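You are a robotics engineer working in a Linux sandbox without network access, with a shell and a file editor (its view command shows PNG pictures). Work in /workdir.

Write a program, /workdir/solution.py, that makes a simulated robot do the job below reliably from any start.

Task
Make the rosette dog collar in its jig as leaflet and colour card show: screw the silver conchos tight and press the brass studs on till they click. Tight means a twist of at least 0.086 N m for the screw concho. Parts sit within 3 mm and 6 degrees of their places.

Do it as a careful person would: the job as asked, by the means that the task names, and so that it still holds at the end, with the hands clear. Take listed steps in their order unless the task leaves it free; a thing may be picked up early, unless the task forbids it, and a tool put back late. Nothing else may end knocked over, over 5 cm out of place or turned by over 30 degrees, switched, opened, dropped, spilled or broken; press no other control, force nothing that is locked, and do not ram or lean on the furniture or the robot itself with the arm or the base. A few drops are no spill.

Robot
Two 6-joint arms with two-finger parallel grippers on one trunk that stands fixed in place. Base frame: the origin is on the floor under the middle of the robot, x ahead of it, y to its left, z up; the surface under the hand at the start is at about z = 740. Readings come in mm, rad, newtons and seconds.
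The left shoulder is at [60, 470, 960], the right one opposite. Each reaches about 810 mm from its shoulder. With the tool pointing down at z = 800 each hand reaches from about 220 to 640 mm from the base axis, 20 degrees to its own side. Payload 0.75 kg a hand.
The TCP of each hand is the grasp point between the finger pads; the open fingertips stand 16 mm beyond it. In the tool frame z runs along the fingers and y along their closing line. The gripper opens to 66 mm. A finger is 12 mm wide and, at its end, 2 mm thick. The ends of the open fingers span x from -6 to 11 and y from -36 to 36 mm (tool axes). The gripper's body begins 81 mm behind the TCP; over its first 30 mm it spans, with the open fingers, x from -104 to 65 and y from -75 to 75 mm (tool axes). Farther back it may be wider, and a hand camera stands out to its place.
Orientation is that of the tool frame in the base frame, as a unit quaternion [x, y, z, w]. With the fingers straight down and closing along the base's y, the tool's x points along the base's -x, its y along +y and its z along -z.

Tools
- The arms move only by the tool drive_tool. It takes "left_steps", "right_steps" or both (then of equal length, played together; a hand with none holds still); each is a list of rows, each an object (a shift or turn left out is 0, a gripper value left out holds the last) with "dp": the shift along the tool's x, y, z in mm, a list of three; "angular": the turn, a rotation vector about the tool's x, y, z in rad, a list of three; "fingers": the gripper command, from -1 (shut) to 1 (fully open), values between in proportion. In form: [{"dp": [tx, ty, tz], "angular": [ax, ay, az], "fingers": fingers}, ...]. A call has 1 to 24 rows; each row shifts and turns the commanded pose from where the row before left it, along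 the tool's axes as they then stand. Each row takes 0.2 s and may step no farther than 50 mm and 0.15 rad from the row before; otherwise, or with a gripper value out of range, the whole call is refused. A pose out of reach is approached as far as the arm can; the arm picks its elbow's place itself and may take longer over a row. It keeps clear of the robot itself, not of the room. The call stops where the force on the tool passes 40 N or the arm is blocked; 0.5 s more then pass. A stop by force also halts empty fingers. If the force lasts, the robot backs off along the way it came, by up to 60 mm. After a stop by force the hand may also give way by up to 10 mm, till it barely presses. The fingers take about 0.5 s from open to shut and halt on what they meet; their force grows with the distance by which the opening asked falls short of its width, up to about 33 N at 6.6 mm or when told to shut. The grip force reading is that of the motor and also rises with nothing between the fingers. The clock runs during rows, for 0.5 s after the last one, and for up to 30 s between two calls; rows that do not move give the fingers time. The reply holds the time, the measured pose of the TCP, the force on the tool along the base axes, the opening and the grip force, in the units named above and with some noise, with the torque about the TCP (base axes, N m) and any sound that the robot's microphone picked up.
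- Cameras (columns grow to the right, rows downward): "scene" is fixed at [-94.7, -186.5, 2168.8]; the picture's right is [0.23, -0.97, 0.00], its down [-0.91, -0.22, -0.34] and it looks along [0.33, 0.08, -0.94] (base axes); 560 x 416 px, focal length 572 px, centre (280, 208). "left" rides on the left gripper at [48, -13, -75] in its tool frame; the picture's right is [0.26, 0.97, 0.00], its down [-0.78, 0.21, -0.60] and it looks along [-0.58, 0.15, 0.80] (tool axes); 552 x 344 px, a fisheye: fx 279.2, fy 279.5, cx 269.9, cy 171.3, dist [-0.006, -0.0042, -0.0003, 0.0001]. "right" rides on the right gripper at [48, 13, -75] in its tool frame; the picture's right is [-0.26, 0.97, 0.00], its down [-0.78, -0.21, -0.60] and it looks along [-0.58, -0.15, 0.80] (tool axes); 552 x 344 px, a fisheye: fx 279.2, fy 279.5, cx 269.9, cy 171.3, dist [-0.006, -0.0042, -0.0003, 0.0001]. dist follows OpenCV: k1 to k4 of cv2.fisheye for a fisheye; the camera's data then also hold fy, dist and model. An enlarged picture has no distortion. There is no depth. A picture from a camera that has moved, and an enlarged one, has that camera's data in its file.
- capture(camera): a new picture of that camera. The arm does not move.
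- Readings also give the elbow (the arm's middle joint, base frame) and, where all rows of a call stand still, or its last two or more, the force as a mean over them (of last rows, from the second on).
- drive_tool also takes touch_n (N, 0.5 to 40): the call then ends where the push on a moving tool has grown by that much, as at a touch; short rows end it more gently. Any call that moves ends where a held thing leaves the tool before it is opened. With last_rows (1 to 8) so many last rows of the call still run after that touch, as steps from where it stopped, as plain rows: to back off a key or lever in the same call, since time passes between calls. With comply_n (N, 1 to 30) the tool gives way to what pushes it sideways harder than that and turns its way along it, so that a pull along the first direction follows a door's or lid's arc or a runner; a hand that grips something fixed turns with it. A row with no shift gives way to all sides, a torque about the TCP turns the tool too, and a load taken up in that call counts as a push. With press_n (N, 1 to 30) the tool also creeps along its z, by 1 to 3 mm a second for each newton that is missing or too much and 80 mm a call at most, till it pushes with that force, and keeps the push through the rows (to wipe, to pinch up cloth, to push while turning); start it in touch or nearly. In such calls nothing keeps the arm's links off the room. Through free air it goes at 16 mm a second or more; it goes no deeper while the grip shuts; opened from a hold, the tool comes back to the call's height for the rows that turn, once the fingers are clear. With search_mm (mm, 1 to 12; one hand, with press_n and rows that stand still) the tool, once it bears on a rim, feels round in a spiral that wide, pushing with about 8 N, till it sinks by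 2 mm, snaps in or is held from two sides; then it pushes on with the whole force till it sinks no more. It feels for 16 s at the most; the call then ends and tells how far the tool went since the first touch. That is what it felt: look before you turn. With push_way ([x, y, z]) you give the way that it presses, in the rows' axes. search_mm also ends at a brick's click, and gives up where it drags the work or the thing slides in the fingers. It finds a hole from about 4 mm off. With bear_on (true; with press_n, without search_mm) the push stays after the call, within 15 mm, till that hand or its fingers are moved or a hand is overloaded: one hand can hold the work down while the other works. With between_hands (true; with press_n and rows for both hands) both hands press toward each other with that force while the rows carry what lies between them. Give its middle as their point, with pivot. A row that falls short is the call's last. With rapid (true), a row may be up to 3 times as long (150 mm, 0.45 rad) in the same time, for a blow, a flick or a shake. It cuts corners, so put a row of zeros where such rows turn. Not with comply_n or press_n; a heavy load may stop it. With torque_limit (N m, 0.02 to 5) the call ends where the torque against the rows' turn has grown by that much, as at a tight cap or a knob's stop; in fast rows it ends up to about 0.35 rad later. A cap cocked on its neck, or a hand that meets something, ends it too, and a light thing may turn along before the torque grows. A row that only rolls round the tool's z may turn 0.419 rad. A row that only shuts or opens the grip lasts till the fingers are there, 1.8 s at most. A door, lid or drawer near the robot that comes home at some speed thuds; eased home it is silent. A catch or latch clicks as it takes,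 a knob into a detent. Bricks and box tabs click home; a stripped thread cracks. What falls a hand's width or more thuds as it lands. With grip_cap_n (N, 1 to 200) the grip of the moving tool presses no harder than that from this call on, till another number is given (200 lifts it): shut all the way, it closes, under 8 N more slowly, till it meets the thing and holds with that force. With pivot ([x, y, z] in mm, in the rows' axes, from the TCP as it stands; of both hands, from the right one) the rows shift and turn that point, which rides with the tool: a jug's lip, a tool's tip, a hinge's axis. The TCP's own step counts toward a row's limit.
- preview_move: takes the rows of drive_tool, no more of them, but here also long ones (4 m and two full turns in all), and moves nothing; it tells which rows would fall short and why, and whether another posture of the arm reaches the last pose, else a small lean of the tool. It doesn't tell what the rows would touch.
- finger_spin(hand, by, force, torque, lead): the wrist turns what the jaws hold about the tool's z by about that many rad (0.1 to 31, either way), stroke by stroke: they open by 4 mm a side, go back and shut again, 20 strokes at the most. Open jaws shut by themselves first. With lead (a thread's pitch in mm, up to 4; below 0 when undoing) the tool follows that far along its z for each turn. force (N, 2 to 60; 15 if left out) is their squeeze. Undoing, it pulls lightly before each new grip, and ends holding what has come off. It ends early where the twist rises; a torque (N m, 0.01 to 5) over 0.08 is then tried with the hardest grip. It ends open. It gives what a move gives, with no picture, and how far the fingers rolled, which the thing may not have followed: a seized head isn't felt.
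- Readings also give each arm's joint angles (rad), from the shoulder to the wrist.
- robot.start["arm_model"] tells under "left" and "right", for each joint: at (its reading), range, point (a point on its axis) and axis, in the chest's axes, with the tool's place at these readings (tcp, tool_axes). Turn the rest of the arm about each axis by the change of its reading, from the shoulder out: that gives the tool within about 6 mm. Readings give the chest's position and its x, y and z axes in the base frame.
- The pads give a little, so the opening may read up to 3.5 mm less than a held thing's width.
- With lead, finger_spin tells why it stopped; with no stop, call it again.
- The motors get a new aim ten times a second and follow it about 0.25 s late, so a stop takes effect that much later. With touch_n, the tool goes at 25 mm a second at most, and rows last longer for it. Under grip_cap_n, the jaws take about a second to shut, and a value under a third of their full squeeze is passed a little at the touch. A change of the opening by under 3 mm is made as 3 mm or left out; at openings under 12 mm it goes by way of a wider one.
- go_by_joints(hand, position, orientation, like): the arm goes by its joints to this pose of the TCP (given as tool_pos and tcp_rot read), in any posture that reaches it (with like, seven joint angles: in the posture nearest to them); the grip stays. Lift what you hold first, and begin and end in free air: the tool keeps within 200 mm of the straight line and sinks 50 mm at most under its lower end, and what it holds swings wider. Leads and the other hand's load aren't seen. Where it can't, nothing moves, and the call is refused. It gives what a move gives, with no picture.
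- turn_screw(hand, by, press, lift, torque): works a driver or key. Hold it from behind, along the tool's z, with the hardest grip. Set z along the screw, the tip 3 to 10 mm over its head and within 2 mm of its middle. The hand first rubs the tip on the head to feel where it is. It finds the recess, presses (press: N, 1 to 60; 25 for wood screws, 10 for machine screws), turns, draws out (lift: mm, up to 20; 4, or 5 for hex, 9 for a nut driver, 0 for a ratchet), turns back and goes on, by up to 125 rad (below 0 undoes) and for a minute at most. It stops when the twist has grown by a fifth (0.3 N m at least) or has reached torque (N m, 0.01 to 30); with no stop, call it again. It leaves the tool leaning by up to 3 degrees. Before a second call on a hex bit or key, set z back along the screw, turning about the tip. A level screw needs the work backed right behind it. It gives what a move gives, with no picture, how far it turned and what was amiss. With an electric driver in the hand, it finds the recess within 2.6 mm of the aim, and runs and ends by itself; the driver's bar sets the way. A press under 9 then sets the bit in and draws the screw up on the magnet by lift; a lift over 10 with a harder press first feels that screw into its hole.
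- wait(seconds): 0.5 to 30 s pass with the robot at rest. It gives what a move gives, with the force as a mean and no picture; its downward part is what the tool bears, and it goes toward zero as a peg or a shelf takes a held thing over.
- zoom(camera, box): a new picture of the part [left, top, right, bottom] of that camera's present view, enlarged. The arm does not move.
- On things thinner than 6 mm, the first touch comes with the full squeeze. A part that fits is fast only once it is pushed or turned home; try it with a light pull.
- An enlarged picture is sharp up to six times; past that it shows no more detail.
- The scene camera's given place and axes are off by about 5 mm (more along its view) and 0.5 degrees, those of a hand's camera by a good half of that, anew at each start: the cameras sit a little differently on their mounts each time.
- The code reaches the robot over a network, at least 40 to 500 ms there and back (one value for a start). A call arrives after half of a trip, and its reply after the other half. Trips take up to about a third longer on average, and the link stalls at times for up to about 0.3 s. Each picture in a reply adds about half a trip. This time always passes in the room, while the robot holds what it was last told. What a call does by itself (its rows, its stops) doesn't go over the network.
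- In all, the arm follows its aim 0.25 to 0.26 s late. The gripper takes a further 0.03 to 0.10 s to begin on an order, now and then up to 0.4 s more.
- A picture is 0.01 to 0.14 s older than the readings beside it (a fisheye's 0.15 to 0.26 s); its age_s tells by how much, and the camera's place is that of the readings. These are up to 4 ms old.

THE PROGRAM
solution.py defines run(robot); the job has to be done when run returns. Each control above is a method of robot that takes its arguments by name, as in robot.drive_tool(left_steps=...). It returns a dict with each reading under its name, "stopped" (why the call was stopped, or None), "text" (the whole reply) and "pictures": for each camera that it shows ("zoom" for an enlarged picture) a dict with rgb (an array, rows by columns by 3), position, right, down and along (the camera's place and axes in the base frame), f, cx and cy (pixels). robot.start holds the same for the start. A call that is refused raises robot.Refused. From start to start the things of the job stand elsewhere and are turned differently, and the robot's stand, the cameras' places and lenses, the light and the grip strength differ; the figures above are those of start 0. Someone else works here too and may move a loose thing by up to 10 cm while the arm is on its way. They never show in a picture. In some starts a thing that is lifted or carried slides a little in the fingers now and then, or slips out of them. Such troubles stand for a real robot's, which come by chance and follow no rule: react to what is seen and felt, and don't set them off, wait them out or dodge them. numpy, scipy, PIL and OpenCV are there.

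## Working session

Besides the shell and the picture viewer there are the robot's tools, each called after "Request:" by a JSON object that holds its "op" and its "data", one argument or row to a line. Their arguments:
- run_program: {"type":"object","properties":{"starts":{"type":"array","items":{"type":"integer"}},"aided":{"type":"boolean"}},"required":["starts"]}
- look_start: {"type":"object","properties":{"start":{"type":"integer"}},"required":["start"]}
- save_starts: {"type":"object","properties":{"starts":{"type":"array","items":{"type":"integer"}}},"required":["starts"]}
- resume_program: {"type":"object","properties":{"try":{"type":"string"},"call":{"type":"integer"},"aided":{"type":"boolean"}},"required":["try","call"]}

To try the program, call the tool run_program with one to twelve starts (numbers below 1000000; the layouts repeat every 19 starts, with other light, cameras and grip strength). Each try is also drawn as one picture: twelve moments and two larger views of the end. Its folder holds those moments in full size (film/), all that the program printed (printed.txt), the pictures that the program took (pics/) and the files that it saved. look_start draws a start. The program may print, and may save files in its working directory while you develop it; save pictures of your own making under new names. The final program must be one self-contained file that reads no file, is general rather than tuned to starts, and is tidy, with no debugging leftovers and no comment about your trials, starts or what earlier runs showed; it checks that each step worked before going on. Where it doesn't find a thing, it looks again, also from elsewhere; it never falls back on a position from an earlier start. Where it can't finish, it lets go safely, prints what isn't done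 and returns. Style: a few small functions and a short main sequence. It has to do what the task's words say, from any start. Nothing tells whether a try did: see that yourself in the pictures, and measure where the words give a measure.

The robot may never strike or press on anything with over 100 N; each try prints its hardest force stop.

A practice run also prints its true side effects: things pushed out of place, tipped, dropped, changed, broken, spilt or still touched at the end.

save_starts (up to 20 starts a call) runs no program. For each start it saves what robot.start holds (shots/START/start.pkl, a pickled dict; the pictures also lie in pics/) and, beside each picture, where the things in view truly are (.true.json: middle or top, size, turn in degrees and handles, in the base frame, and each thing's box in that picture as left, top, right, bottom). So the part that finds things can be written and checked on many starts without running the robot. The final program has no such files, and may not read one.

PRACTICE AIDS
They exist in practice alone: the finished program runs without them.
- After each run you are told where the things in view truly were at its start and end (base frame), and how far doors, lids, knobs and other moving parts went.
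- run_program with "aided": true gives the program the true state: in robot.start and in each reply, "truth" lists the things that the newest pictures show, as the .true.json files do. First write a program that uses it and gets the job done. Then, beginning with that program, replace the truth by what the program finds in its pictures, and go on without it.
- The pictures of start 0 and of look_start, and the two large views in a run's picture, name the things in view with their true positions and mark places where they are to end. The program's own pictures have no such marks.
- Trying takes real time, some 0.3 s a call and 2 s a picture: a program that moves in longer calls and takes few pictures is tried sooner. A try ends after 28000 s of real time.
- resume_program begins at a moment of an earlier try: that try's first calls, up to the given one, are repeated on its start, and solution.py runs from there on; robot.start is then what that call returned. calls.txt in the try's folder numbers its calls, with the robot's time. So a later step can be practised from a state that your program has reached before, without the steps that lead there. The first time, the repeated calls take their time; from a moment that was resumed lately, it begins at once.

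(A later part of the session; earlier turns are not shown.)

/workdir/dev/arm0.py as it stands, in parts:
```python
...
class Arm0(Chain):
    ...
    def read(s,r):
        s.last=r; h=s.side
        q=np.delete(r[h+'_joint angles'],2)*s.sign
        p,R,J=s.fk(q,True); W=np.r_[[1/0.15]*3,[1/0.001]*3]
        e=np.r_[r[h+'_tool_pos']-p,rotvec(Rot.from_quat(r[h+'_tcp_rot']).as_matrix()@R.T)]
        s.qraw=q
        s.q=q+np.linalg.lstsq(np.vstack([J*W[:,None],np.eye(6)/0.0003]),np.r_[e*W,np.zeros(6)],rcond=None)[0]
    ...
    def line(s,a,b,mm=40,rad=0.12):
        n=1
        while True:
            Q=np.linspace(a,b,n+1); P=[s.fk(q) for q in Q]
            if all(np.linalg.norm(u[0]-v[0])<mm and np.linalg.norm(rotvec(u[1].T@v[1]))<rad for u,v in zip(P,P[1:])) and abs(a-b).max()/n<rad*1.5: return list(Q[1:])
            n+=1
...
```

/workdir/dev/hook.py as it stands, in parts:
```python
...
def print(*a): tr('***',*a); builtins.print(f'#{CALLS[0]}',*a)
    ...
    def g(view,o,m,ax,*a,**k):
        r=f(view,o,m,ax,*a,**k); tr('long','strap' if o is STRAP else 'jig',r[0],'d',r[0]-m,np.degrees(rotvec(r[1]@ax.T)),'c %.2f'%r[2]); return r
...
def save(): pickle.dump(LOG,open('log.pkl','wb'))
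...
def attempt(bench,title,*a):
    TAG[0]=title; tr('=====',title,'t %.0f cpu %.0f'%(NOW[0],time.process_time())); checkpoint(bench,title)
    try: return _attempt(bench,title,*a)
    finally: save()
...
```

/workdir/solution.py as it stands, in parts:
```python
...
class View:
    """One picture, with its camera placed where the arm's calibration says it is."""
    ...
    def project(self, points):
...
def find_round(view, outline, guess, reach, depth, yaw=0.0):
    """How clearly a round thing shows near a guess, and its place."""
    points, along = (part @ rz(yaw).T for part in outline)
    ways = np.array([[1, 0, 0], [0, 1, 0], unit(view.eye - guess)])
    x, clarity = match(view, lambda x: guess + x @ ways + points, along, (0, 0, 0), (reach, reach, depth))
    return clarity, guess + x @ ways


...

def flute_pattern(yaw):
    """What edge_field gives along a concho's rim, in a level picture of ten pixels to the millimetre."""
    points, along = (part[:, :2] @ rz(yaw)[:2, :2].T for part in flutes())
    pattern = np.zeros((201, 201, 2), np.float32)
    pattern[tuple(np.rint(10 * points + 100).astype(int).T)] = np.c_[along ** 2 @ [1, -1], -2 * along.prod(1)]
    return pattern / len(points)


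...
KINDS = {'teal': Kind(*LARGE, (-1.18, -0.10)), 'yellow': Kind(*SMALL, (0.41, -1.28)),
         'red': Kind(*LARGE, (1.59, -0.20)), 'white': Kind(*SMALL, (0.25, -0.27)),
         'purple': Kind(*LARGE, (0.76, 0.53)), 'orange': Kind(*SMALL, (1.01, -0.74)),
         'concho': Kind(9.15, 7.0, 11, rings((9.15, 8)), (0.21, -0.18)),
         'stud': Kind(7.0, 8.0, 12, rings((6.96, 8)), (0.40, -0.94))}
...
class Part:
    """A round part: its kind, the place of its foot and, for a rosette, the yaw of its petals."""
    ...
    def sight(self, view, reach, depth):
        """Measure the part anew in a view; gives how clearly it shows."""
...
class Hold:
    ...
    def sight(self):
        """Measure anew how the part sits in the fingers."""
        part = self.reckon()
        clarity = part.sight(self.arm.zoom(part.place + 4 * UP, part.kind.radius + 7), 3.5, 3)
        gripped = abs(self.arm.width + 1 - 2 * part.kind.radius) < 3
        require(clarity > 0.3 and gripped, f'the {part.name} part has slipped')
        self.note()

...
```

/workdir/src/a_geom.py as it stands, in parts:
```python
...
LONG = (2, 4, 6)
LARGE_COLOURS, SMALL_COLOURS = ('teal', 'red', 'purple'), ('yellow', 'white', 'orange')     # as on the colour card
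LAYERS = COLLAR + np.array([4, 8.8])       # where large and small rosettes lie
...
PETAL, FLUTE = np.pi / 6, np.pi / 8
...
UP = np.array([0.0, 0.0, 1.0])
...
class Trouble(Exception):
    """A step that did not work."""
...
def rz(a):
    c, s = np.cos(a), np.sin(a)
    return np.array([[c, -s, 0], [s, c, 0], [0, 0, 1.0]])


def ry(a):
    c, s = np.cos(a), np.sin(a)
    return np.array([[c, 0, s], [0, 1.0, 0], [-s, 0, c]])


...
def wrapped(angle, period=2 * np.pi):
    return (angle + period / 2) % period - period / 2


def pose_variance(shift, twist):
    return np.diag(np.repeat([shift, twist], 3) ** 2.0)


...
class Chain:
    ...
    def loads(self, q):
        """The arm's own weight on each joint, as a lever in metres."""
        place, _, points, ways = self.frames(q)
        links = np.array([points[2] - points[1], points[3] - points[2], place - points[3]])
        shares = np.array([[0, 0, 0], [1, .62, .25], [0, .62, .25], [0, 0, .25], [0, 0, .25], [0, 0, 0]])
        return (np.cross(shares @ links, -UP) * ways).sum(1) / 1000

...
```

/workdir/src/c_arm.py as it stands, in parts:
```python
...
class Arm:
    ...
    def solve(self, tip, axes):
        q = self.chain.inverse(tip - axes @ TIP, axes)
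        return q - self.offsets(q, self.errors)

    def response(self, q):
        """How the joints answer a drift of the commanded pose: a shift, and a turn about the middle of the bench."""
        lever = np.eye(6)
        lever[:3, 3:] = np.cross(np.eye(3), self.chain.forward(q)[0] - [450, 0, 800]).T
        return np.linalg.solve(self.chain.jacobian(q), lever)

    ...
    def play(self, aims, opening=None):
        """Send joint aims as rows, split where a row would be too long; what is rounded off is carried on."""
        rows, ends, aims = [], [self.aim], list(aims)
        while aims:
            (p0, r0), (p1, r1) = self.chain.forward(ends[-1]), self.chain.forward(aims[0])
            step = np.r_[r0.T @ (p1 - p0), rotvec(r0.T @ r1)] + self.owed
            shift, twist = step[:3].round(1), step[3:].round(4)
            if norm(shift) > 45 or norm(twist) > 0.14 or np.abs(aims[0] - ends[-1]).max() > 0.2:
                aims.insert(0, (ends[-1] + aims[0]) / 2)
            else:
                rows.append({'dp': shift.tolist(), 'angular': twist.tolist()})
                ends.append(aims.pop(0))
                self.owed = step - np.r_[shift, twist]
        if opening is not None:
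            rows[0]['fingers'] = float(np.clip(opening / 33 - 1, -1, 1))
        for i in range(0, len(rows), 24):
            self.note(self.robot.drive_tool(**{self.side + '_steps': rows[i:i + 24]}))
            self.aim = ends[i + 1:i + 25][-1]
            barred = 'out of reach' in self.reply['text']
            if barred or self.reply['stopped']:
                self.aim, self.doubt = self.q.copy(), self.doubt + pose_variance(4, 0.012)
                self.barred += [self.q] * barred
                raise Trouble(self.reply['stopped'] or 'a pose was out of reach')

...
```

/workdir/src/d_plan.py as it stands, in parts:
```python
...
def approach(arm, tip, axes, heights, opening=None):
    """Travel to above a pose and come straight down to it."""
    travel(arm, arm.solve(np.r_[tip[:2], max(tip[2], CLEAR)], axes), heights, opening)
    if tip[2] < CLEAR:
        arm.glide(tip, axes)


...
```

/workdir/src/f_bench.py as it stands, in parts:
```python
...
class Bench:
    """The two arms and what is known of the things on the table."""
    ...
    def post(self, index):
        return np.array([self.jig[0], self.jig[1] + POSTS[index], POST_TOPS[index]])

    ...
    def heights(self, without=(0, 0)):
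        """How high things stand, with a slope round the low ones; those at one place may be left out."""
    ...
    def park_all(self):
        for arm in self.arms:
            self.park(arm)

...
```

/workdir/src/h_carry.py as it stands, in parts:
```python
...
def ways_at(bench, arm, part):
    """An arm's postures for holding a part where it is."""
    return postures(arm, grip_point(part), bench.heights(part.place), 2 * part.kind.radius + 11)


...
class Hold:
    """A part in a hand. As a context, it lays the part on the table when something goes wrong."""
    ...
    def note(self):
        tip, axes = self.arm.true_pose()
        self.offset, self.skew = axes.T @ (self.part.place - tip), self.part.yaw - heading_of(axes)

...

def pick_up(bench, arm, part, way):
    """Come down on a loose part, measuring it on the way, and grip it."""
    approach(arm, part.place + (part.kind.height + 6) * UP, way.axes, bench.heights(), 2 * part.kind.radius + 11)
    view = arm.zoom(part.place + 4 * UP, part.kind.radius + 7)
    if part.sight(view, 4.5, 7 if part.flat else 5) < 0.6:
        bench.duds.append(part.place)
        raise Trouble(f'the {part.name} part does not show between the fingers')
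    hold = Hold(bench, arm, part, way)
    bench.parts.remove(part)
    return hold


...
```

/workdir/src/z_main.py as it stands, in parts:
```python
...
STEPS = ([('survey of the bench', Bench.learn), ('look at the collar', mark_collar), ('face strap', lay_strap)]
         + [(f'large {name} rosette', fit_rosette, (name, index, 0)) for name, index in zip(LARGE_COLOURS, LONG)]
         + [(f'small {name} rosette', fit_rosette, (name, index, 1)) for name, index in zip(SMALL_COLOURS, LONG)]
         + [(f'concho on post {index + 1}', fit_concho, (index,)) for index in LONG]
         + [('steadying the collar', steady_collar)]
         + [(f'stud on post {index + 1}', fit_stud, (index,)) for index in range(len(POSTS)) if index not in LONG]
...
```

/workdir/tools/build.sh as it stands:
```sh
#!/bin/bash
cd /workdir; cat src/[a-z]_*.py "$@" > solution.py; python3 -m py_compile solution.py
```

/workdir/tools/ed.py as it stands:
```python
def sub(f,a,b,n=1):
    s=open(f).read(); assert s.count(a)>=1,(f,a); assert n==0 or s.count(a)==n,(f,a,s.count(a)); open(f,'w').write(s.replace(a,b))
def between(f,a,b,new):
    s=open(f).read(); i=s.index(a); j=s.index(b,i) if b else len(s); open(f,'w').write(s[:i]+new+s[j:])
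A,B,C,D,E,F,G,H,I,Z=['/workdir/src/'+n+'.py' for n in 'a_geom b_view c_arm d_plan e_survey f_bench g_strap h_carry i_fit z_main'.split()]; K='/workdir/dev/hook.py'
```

```bash
cd /workdir; cat > /tmp/e1.py <<'E'
exec(open('tools/ed.py').read())
sub(B,'''def flute_pattern(yaw):''','''def find_leaning(view, outline, guess):
    """Clarity and place of a rosette that leans on something, and the bearing of its level diameter."""
    fits = []
    for level, slope, yaw in itertools.product(PETAL * np.arange(12), (0.4, 0.65, 0.9), PETAL * np.arange(3) / 3):
        tilt = rz(level + np.pi / 2) @ ry(slope) @ rz(yaw)
        fits.append((*find_round(view, [part @ tilt.T for part in outline], guess, 6, 7), level))
    return max(fits, key=lambda fit: fit[0])


def flute_pattern(yaw):''')
E
python3 /tmp/e1.py; tools/build.sh; cat > /tmp/t1.py <<'E'
import sys,json,time; sys.path.insert(0,'/workdir')
import solution as S, numpy as np, cv2
from PIL import Image
def load(p):
    v=S.View.__new__(S.View); c=json.load(open(p+'.json')); v.picture=c; v.rgb=np.array(Image.open(p+'.png').convert('RGB')); v.fisheye=False
    v.eye=np.array(c['position']); v.axes=np.column_stack([c[k] for k in('right','down','along')]); v.hidden=lambda:np.zeros(v.rgb.shape[:2],np.uint8); return v
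ims=[]
for p,name,z in (('067_start156/pics/275_zoom','yellow',758),('067_start156/pics/288_zoom','yellow',758),('067_start156/pics/256_zoom','yellow',760),('067_start156/pics/337_zoom','yellow',758)):
    v=load('/workdir/runs/'+p); c=v.picture; h,w=v.rgb.shape[:2]
    ray=v.axes@[(w/2-c['cx'])/c['f'],(h/2-c['cy'])/c['f'],1]; g=v.eye+ray*(z-v.eye[2])/ray[2]
    part=S.Part(name,g); t=time.time(); c0=part.sight(v,4.5,7); t1=time.time()
    r=S.find_leaning(v,S.KINDS[name].outline,part.place)
    print(p,g.round(1),'flat %.2f'%c0,part.place.round(1),'lean %.2f'%r[0],r[1].round(1),np.degrees(r[2]),'%.1f %.1f s'%(t1-t,time.time()-t1))
    im=v.rgb.copy(); a,b=v.project(r[1]+np.outer([-13,13],S.rz(r[2])[:,0])).astype(int); cv2.line(im,tuple(map(int,a)),tuple(map(int,b)),(255,0,0),1); ims.append(cv2.resize(im,(400,400)))
Image.fromarray(np.hstack(ims)).save('/tmp/m.png')
E
python3 /tmp/t1.py; grep -n "def leaning" -A6 src/a_geom.py; grep -n "def heading_of" -A4 src/a_geom.py
```

```text
067_start156/pics/275_zoom [282.7 355.3 758. ] flat 0.31 [284.1 355.1 750.8] lean 0.51 [283.3 352.4 760.2] 0.0 0.9 17.3 s
067_start156/pics/288_zoom [282.8 354.8 758. ] flat 0.33 [283.7 354.2 754.7] lean 0.54 [283.2 352.  760.8] 0.0 1.0 18.3 s
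067_start156/pics/256_zoom [283.6 342.4 760. ] flat 0.95 [283.8 340.9 763.6] lean 0.72 [285.  340.8 764.6] 90.0 1.0 16.6 s
067_start156/pics/337_zoom [446.4 149.7 758. ] flat 0.34 [444.5 145.5 762.3] lean 0.35 [442.7 145.2 770.3] 239.99999999999997 0.9 15.4 s
76:def leaning(heading, lean):
77-    """Tool axes with the fingers leaning toward a heading and the camera above them."""
78-    return rz(heading + np.pi) @ ry(np.pi + lean)
79-
80-
81-def heading_of(axes):
82-    return np.arctan2(axes[0, 1], -axes[1, 1])
81:def heading_of(axes):
82-    return np.arctan2(axes[0, 1], -axes[1, 1])
83-
84-
85-def robust_fit(residuals, x, steps, prior, scale, rounds=5):
```

View /tmp/m.png

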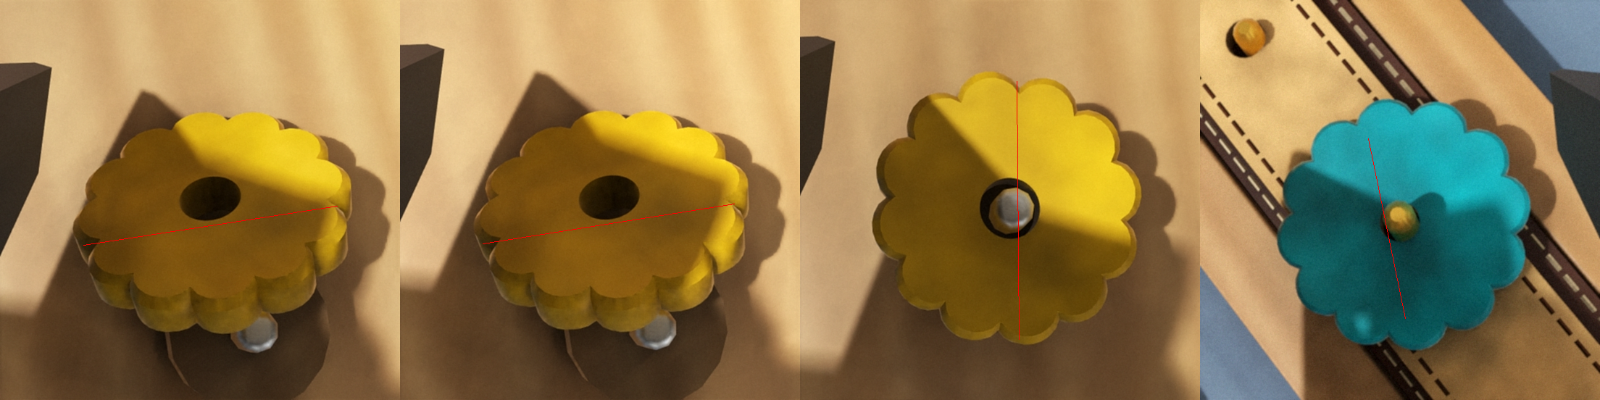

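Request:
{"op": "save_starts", "data": {
  "starts": [156]
}}

```text
shots/156: start.pkl, pics/000_scene.true.json, pics/000_right.true.json, pics/000_left.true.json
```

```bash
cd /workdir; cat > /tmp/e2.py <<'E'
exec(open('tools/ed.py').read())
sub(H,'''def pick_up(bench, arm, part, way):
''','''def lay_flat(bench, arm, rosette, view, least):
    """If a rosette has fallen and leans on something, take it by its level diameter and lay it on the table."""
    clarity, place, level = find_leaning(view, rosette.kind.outline, rosette.place)
    takes = ways_at(bench, arm, rosette)
    if clarity > least and takes:
        way = min(takes, key=lambda way: way.cost + 6 * abs(wrapped(way.heading + np.pi / 2 - level, np.pi)))
        approach(arm, place + 16 * UP, way.axes, bench.heights())
        rosette.place = place - 2 * UP
        with Hold(bench, arm, rosette, way):
            bench.parts.remove(rosette)
            raise Trouble(f'the {rosette.name} rosette lay aslant')


def pick_up(bench, arm, part, way):
''')
sub(H,'''    if part.sight(view, 4.5, 7 if part.flat else 5) < 0.6:
        bench.duds''','''    clarity = part.sight(view, 4.5, 7 if part.flat else 5)
    if clarity < 0.6:
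        if part.flat:
            lay_flat(bench, arm, part, view, max(clarity, 0.41))
        bench.duds''')
sub(C,'''            barred = 'out of reach' in self.reply['text']
            if barred or self.reply['stopped']:
                self.aim, self.doubt = self.q.copy(), self.doubt + pose_variance(4, 0.012)
                self.barred += [self.q] * barred
''','''            if 'out of reach' in self.reply['text'] or self.reply['stopped']:
                self.aim, self.doubt = self.q.copy(), self.doubt + pose_variance(4, 0.012)
                self.barred.append(self.q)
''')
E
python3 /tmp/e2.py; cat > dev/e38.py <<'E'

def main(robot):
    now=robot.start; robot.start=pickle.load(open('/workdir/shots/156/start.pkl','rb'))
    B=Bench(robot)
    for a in B.arms:
        a.note(now); a.aim=a.q.copy(); a.drift=np.linalg.solve(a.response(a.q),-a.SAG*a.chain.loads(a.q))
    attempt(B,*STEPS[0])
    for n,i in zip(LARGE_COLOURS,LONG): B.mounted[n,i]=Part(n,np.r_[B.post(i)[:2],LAYERS[0]])
    attempt(B,*STEPS[6],5); B.park_all()
E
tools/build.sh dev/hook.py dev/e38.py
```

```text
(no output)
```

Request:
{"op": "resume_program", "data": {
  "try": "067_start156",
  "call": 237
}}

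```text
start 156: the program ran to its end; ended at 953 s after 133 calls; force stops 0; side effects: none; picture: runs/069_start156/film.png
truly, at the start (base frame, mm): face strap middle [352.0, 57.0, 756.0], turned -96.0 degrees; large leather rosette middle [340.0, 409.0, 760.0], turned -80.0 degrees; large leather rosette middle [351.0, 352.0, 760.0], turned -80.0 degrees; large leather rosette middle [330.0, 467.0, 760.0], turned -80.0 degrees; small leather rosette middle [292.0, 342.0, 760.0], turned -80.0 degrees; small leather rosette middle [271.0, 456.0, 760.0], turned -80.0 degrees; small leather rosette middle [281.0, 399.0, 760.0], turned -80.0 degrees; screw concho middle [258.0, 29.0, 745.0], turned -152.0 degrees; screw concho middle [300.0, -222.0, 745.0], turned 14.0 degrees; screw concho middle [362.0, -308.0, 745.0], turned -158.0 degrees; brass stud middle [228.0, 91.0, 746.0], turned -57.0 degrees; brass stud middle [288.0, 264.0, 746.0], turned 21.0 degrees; brass stud middle [267.0, -115.0, 746.0], turned -39.0 degrees; brass stud middle [232.0, 136.0, 746.0], turned -96.0 degrees; brass stud middle [362.0, -173.0, 746.0], turned 168.0 degrees; strap rest middle [352.0, 57.0, 747.0], turned -96.0 degrees
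truly, at the end (base frame, mm): face strap middle [436.0, 71.0, 758.0], turned -90.0 degrees; large leather rosette middle [437.0, 156.0, 762.0], turned -120.0 degrees; large leather rosette middle [437.0, 71.0, 762.0], turned -121.0 degrees; large leather rosette middle [436.0, -14.0, 762.0], turned 180.0 degrees; small leather rosette middle [436.0, -15.0, 767.0], turned 27.0 degrees; small leather rosette middle [272.0, 457.0, 760.0], turned -80.0 degrees; small leather rosette middle [282.0, 399.0, 760.0], turned -80.0 degrees; screw concho middle [258.0, 29.0, 745.0], turned -152.0 degrees; screw concho middle [300.0, -222.0, 745.0], turned 14.0 degrees; screw concho middle [362.0, -308.0, 745.0], turned -158.0 degrees; brass stud middle [228.0, 91.0, 746.0], turned -57.0 degrees; brass stud middle [288.0, 264.0, 746.0], turned 21.0 degrees; brass stud middle [267.0, -115.0, 746.0], turned -39.0 degrees; brass stud middle [338.0, -104.0, 746.0], turned 56.0 degrees; brass stud middle [232.0, 136.0, 746.0], turned -96.0 degrees; brass stud middle [362.0, -173.0, 746.0], turned 168.0 degrees
truly, parts that move: door lever turns from 0 (shut) to 40 (open) degrees: -0 at the start, -0 to -0 on the way, -0 at the end
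#93 small yellow rosette: the yellow rosette lay aslant
#133 t 953 cpu 58
```

```bash
cd /workdir; cut -c1-150 runs/069_start156/trace.txt; python3 - <<'E'
import gzip,pickle,glob
for f in sorted(glob.glob('/workdir/runs/069_start156/state*.pkl')):
    s=pickle.load(gzip.open(f)); print(f,s['bench']['jig'],[a['errors'].round(3) for a in s['arms']])
E
```

```text
#0 ===== survey of the bench t 0 cpu 0
#59 ===== small yellow rosette t 755 cpu 33
#63 sight yellow fish [290.06 353.09 744.1 ] d [-0.78  1.37 -4.9 ] yaw 0.0 c 0.56
#67 sight teal zoom [433.23 -13.51 755.32] d [-2.34  5.78 -4.68] yaw 0.0 c 0.95
#67 level 2 left h -15 l 35 [-2.34  5.78 -4.68]
#67 post [433.05 -14.14 768.72] d [-0.18 -0.63  0.  ] c 0.82
#71 sight yellow fish [289.82 352.9  746.73] d [-0.81  1.64 -2.27] yaw 0.0 c 0.55
#74 sight yellow zoom [289.57 353.36 746.27] d [-0.25  0.46 -0.45] yaw -2.3 c 0.31
#79 settle left 2 calls [-0.66  0.33  0.05] 0.5 deg q2 2.18
#80 lower by 3.1 in 1 [ 0.18 -0.49  0.6 ]
#83 LAY DOWN yellow [255.57 -60.   740.  ]
#91 lower by 8.6 in 5 [ 0.2  -1.02  2.8 ]
#92 bear 0.3 [255.62 -61.08 739.07] [0.2, -0.1, 1.0]
#93 *** small yellow rosette: the yellow rosette lay aslant
#100 sight yellow fish [256.26 -74.17 733.82] d [ -1.6   -1.51 -15.18] yaw 10.0 c 0.84
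#103 sight teal zoom [438.62 -21.8  758.44] d [ 3.05 -2.51 -1.56] yaw 0.0 c 0.90
#103 level 2 right h 102 l 35 [ 3.05 -2.51 -1.56]
#103 post [438.59 -22.26 771.84] d [-0.03 -0.46  0.  ] c 0.82
#105 sight yellow fish [255.92 -73.72 733.39] d [ -1.29   0.31 -15.61] yaw 10.0 c 0.85
#108 sight yellow zoom [257.49 -73.55 739.3 ] d [1.57 0.17 5.91] yaw 7.7 c 0.97
#109 settle right 1 calls [ 0.54 -0.38 -0.5 ] 0.2 deg q2 1.73
#112 lower by 2.5 in 3 [ 0.92 -0.14  2.34]
#118 sight yellow zoom [437.75 -21.23 778.56] d [ 0.34  1.12 -0.01] yaw -30.9 c 0.80
#124 settle right 6 calls [-0.86  1.38 -1.14] 0.3 deg q2 1.26
#127 lower by 8.5 in 3 [ 0.74  0.46 -0.34]
#127 thread end [ 0.74  0.46 -7.44]
#130 sight yellow zoom [437.65 -22.21 763.43] d [-0.94  0.05 -2.81] yaw 25.0 c 0.89
#130 sight yellow zoom [437.65 -22.22 763.45] d [ 0.   -0.01  0.01] yaw 27.3 c 0.93
#133 *** t 953 cpu 58
/workdir/runs/069_start156/state0.pkl [430.   0.] [array([0., 0., 0., 0., 0., 0., 0., 0., 0., 0., 0., 0., 0.]), array([0., 0., 0., 0., 0., 0., 0., 0., 0., 0., 0., 0., 0.])]
/workdir/runs/069_start156/state59.pkl [ 435.56842816 -104.28990575] [array([ 0.005,  0.02 , -0.007,  0.014,  0.018, -0.014, -0.001, -0.001,
       -0.   , -0.004,  0.003,  0.   , -0.001]), array([ 0.021, -0.006,  0.006, -0.062, -0.009, -0.03 , -0.   , -0.001,
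       -0.   ,  0.015, -0.013,  0.001,  0.   ])]
```

View /workdir/runs/069_start156/film.png

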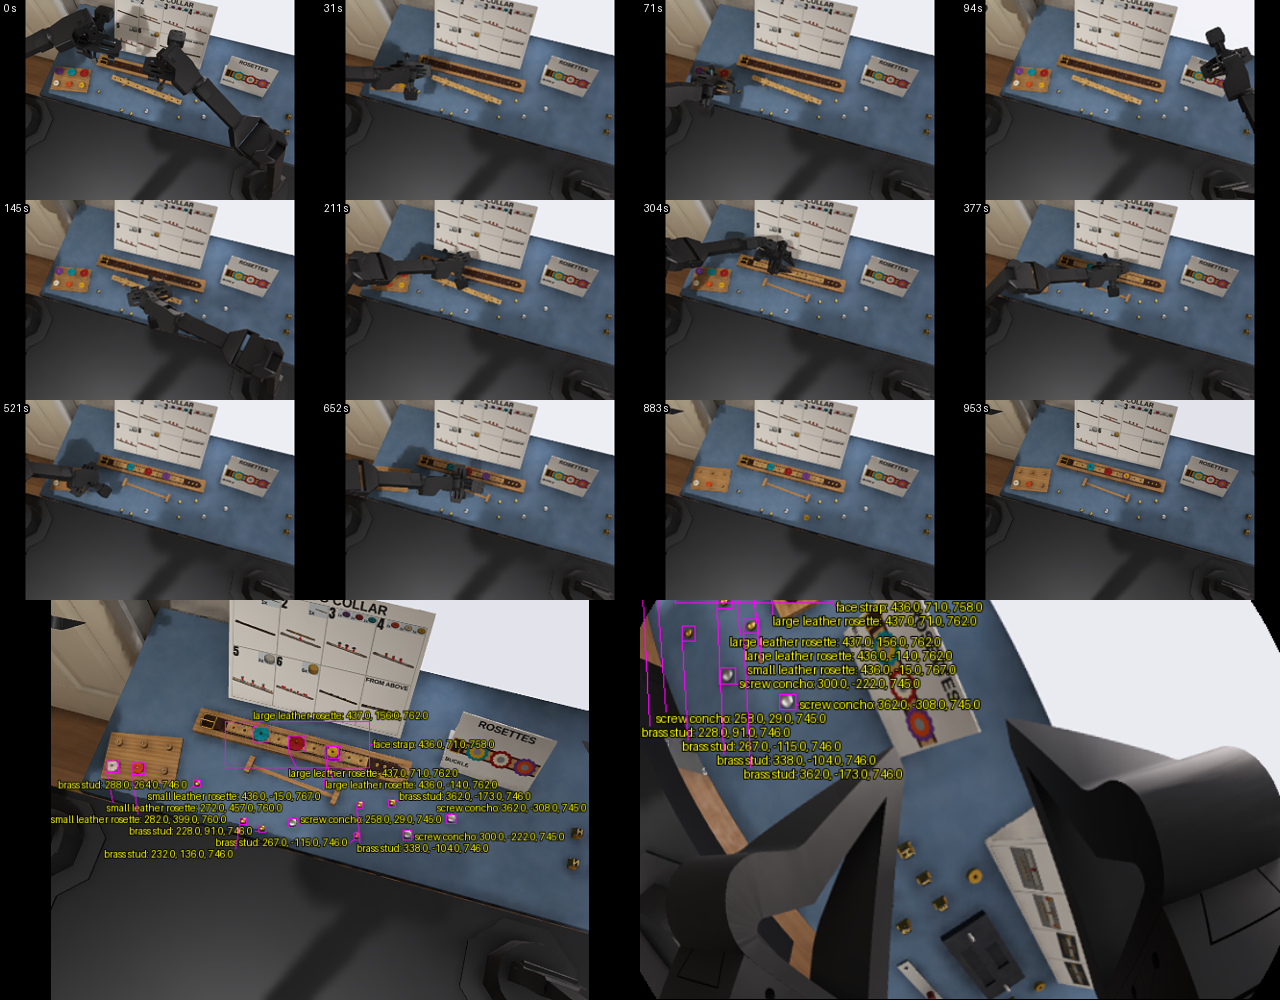

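```bash
cd /workdir; cp -r src bak/src_069; cat runs/062_start136/printed.txt | cut -c1-150; awk -F'[# ]' '$2>=1040 && $2<=1120' runs/062_start136/trace.txt | cut -c1-140; python3 - <<'E'
from PIL import Image, ImageDraw
import glob,os
fs=sorted(glob.glob('runs/062_start136/pics/*.png'),key=lambda f:int(os.path.basename(f).split('_')[0]))
print([os.path.basename(f) for f in fs[-30:]])
fs=fs[-24:][:12]
W=Image.new('RGB',(1680,1400))
for i,f in enumerate(fs):
    im=Image.open(f).convert('RGB'); im.thumbnail((556,346))
    ImageDraw.Draw(im).text((4,4),os.path.basename(f),fill=(255,255,0))
    W.paste(im,((i%3)*560,(i//3)*350))
W.save('/tmp/m.png')
E
```

```text
#340 small orange rosette: the orange part is not where it was
#351 small orange rosette: the orange part is not where it was
#366 small orange rosette: the orange part is not where it was
#1056 concho on post 5: stopped in row 4 (right hand): the held thing left the tool; the commanded pose is now the measured one
#1061 concho on post 5: the leather does not show at post 5
#1067 concho on post 5: the leather does not show at post 5
#1074 concho on post 5: the leather does not show at post 5
#1077 concho on post 5: the leather does not show at post 5
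#1085 concho on post 5: the leather does not show at post 5
#1091 concho on post 5: the leather does not show at post 5
#1101 concho on post 5: the leather does not show at post 5
#1108 concho on post 5: the leather does not show at post 5
#1118 concho on post 5: the leather does not show at post 5
#1120 Not done: concho on post 5, concho on post 7, check of the collar under the conchos, stud on post 1, stud on post 2, stud on post 4, stud on pos
#1120 t 2575 cpu 332
#1040 lower by 4.2 in 1 [-0.29  0.06  0.45]
#1043 petals 204 [0.92 1.72 1.59] yaw -1.3 c 0.58
#1043 petals 204 [0.8  0.6  3.09] yaw 4.5 c 0.63
#1043 STRAIGHTEN white 4.5
#1046 settle right 2 calls [-0.1  -0.29 -0.54] 0.1 deg q2 0.98
#1048 lower by 3.5 in 2 [0.2  0.14 0.65]
#1051 petals 204 [ 0.03 -0.66 -2.79] yaw 8.3 c 0.16
#1051 petals 204 [2.04 2.27 2.73] yaw 3.4 c 0.63
#1051 STRAIGHTEN white 3.4
#1054 settle right 2 calls [0.63 0.65 0.45] 0.3 deg q2 0.96
#1055 lower by 4.5 in 1 [-0.17 -0.26  0.77]
#1056 !! stopped in row 4 (right hand): the held thing left the tool; the commanded pose is now the measured one []
#1056 *** concho on post 5: stopped in row 4 (right hand): the held thing left the tool; the commanded pose is now the measured one
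#1061 sight red zoom [532.44 -19.07 761.19] d [ 1.03 10.76  1.19] yaw 15.0 c 0.21
#1061 *** concho on post 5: the leather does not show at post 5
#1067 sight red zoom [537.66 -18.34 755.16] d [ 6.25 11.49 -4.84] yaw 15.0 c 0.18
#1067 *** concho on post 5: the leather does not show at post 5
#1074 sight red zoom [532.24 -18.91 762.2 ] d [ 0.83 10.93  2.2 ] yaw 10.0 c 0.19
#1074 *** concho on post 5: the leather does not show at post 5
#1077 sight red zoom [532.35 -18.73 762.2 ] d [ 0.95 11.11  2.2 ] yaw 10.0 c 0.20
#1077 *** concho on post 5: the leather does not show at post 5
#1085 sight red zoom [537.58 -18.59 760.8 ] d [ 6.18 11.25  0.8 ] yaw 10.0 c 0.21
#1085 *** concho on post 5: the leather does not show at post 5
#1091 sight red zoom [529.86 -35.51 757.44] d [-1.55 -5.68 -2.56] yaw 20.0 c 0.10
#1091 *** concho on post 5: the leather does not show at post 5
#1101 sight red zoom [537.95 -18.89 757.09] d [ 6.54 10.95 -2.91] yaw 10.0 c 0.21
#1101 *** concho on post 5: the leather does not show at post 5
#1108 sight red zoom [532.29 -18.88 764.18] d [ 0.89 10.96  4.18] yaw 10.0 c 0.18
#1108 *** concho on post 5: the leather does not show at post 5
#1118 sight red zoom [537.46 -18.84 759.88] d [ 6.06 11.   -0.12] yaw 10.0 c 0.21
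#1118 *** concho on post 5: the leather does not show at post 5
#1118 ===== clearing the hands t 2563 cpu 331
#1120 *** Not done: concho on post 5, concho on post 7, check of the collar under the conchos, stud on post 1, stud on post 2, stud on post 
#1120 *** t 2575 cpu 332
['993_zoom.png', '996_zoom.png', '1004_zoom.png', '1011_zoom.png', '1014_zoom.png', '1019_zoom.png', '1022_zoom.png', '1025_zoom.png', '1032_zoom.png', '1038_zoom.png', '1048_zoom.png', '1054_zoom.png', '1058_zoom.png', '1068_zoom.png', '1076_zoom.png', '1085_zoom.png', '1093_zoom.png', '1097_zoom.png', '1104_zoom.png', '1110_zoom.png', '1118_zoom.png', '1128_zoom.png', '1135_zoom.png', '1142_zoom.png', '1145_zoom.png', '1153_zoom.png', '1159_zoom.png', '1169_zoom.png', '1177_zoom.png', '1187_zoom.png']
```

View /tmp/m.png

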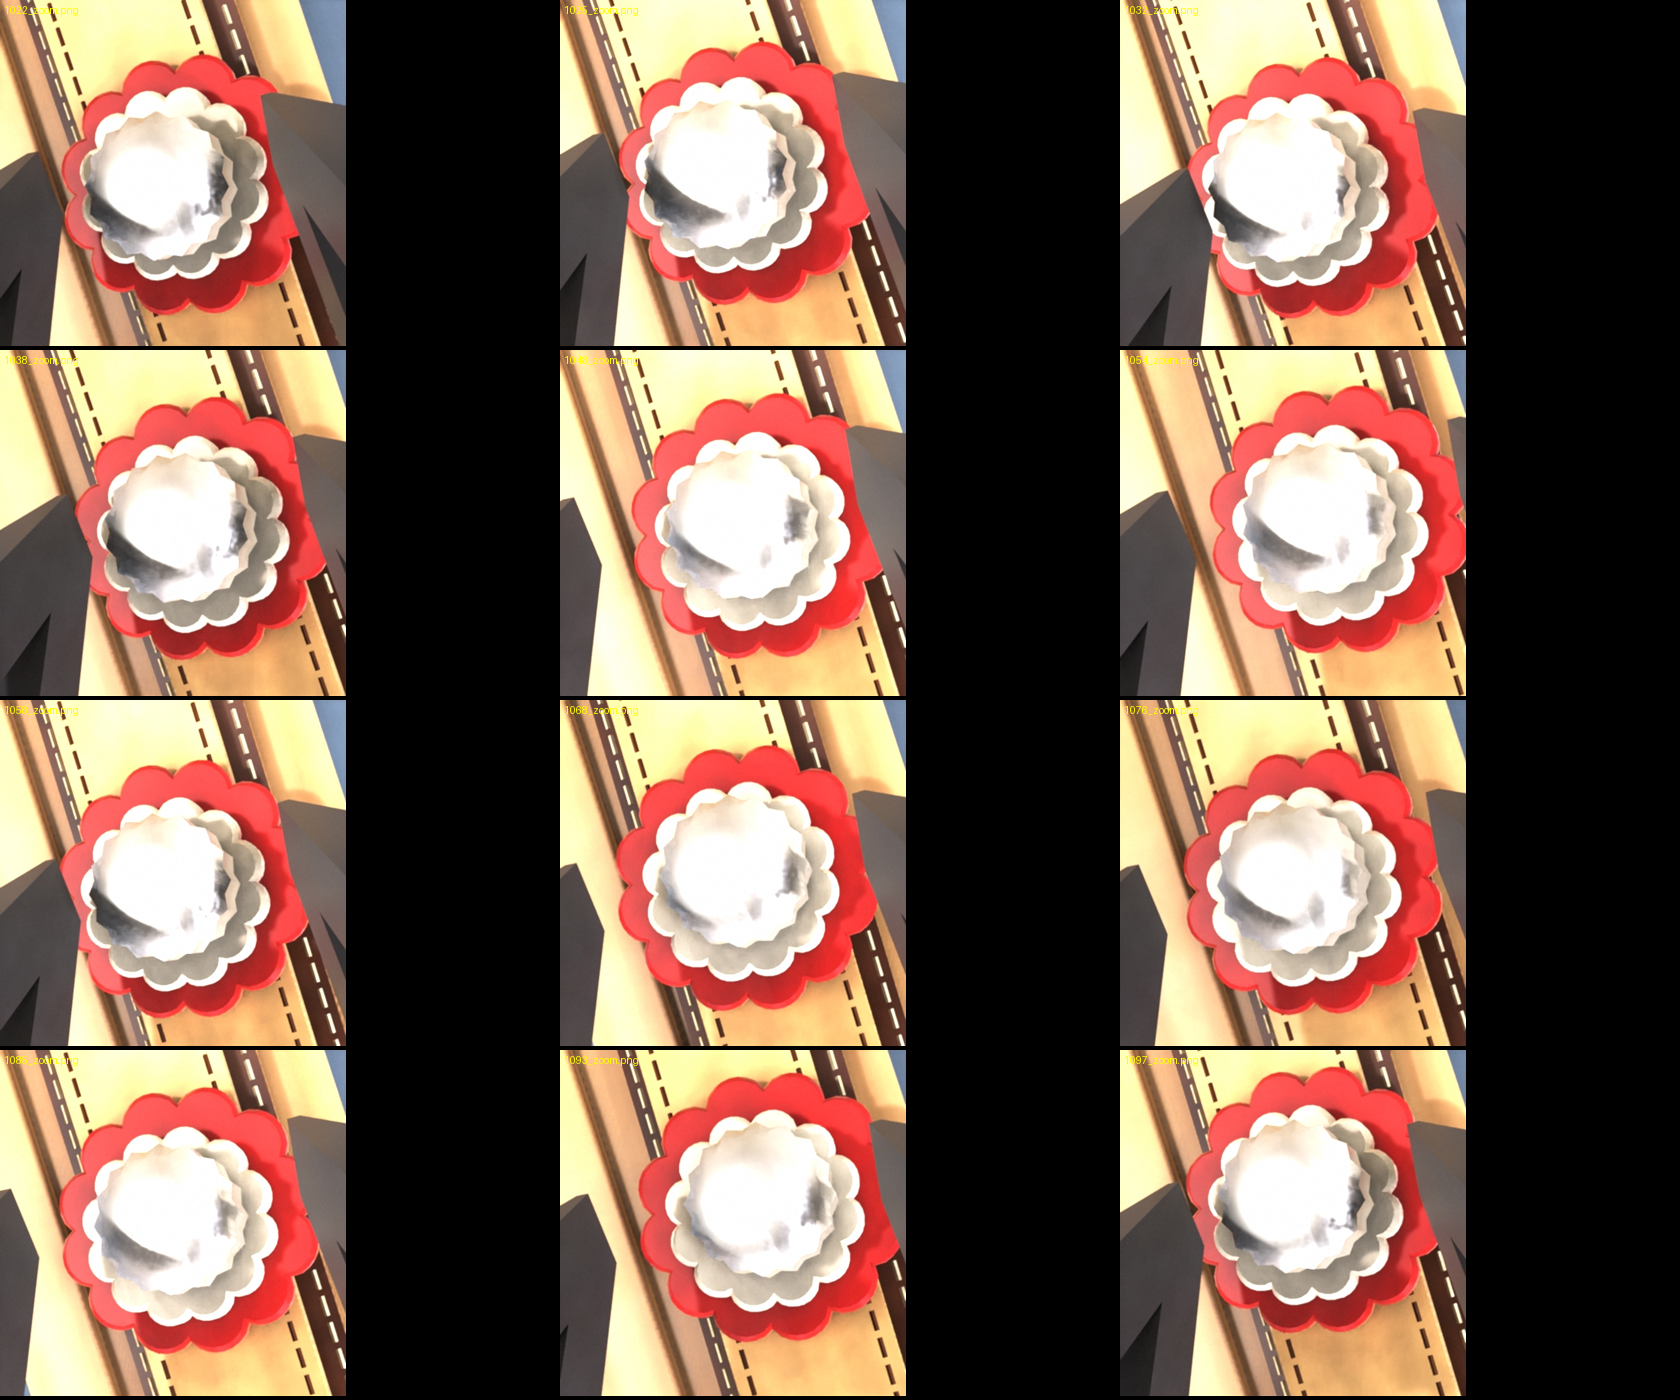

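```bash
cd /workdir; tools/build.sh; python3 tools/lint.py 2>&1 | grep -v "unused local"; diff bak/solution_067.py solution.py; grep -c "pickle\|open(" solution.py; cp solution.py bak/solution_070.py
```

```text
unused globals {'fit_rosette', 'fit_concho', 'fit_stud'}
lines 1744 long 0
300a301,309
> def find_leaning(view, outline, guess):
>     """Clarity and place of a rosette that leans on something, and the bearing of its level diameter."""
>     fits = []
>     for level, slope, yaw in itertools.product(PETAL * np.arange(12), (0.4, 0.65, 0.9), PETAL * np.arange(3) / 3):
>         tilt = rz(level + np.pi / 2) @ ry(slope) @ rz(yaw)
>         fits.append((*find_round(view, [part @ tilt.T for part in outline], guess, 6, 7), level))
>     return max(fits, key=lambda fit: fit[0])
> 
> 
532,533c541
<             barred = 'out of reach' in self.reply['text']
<             if barred or self.reply['stopped']:
---
>             if 'out of reach' in self.reply['text'] or self.reply['stopped']:
535c543
<                 self.barred += [self.q] * barred
---
>                 self.barred.append(self.q)
1298a1307,1319
> def lay_flat(bench, arm, rosette, view, least):
>     """If a rosette has fallen and leans on something, take it by its level diameter and lay it on the table."""
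>     clarity, place, level = find_leaning(view, rosette.kind.outline, rosette.place)
>     takes = ways_at(bench, arm, rosette)
>     if clarity > least and takes:
>         way = min(takes, key=lambda way: way.cost + 6 * abs(wrapped(way.heading + np.pi / 2 - level, np.pi)))
>         approach(arm, place + 16 * UP, way.axes, bench.heights())
>         rosette.place = place - 2 * UP
>         with Hold(bench, arm, rosette, way):
>             bench.parts.remove(rosette)
>             raise Trouble(f'the {rosette.name} rosette lay aslant')
> 
> 
1303c1324,1327
<     if part.sight(view, 4.5, 7 if part.flat else 5) < 0.6:
---
>     clarity = part.sight(view, 4.5, 7 if part.flat else 5)
>     if clarity < 0.6:
>         if part.flat:
>             lay_flat(bench, arm, part, view, max(clarity, 0.41))
0
```

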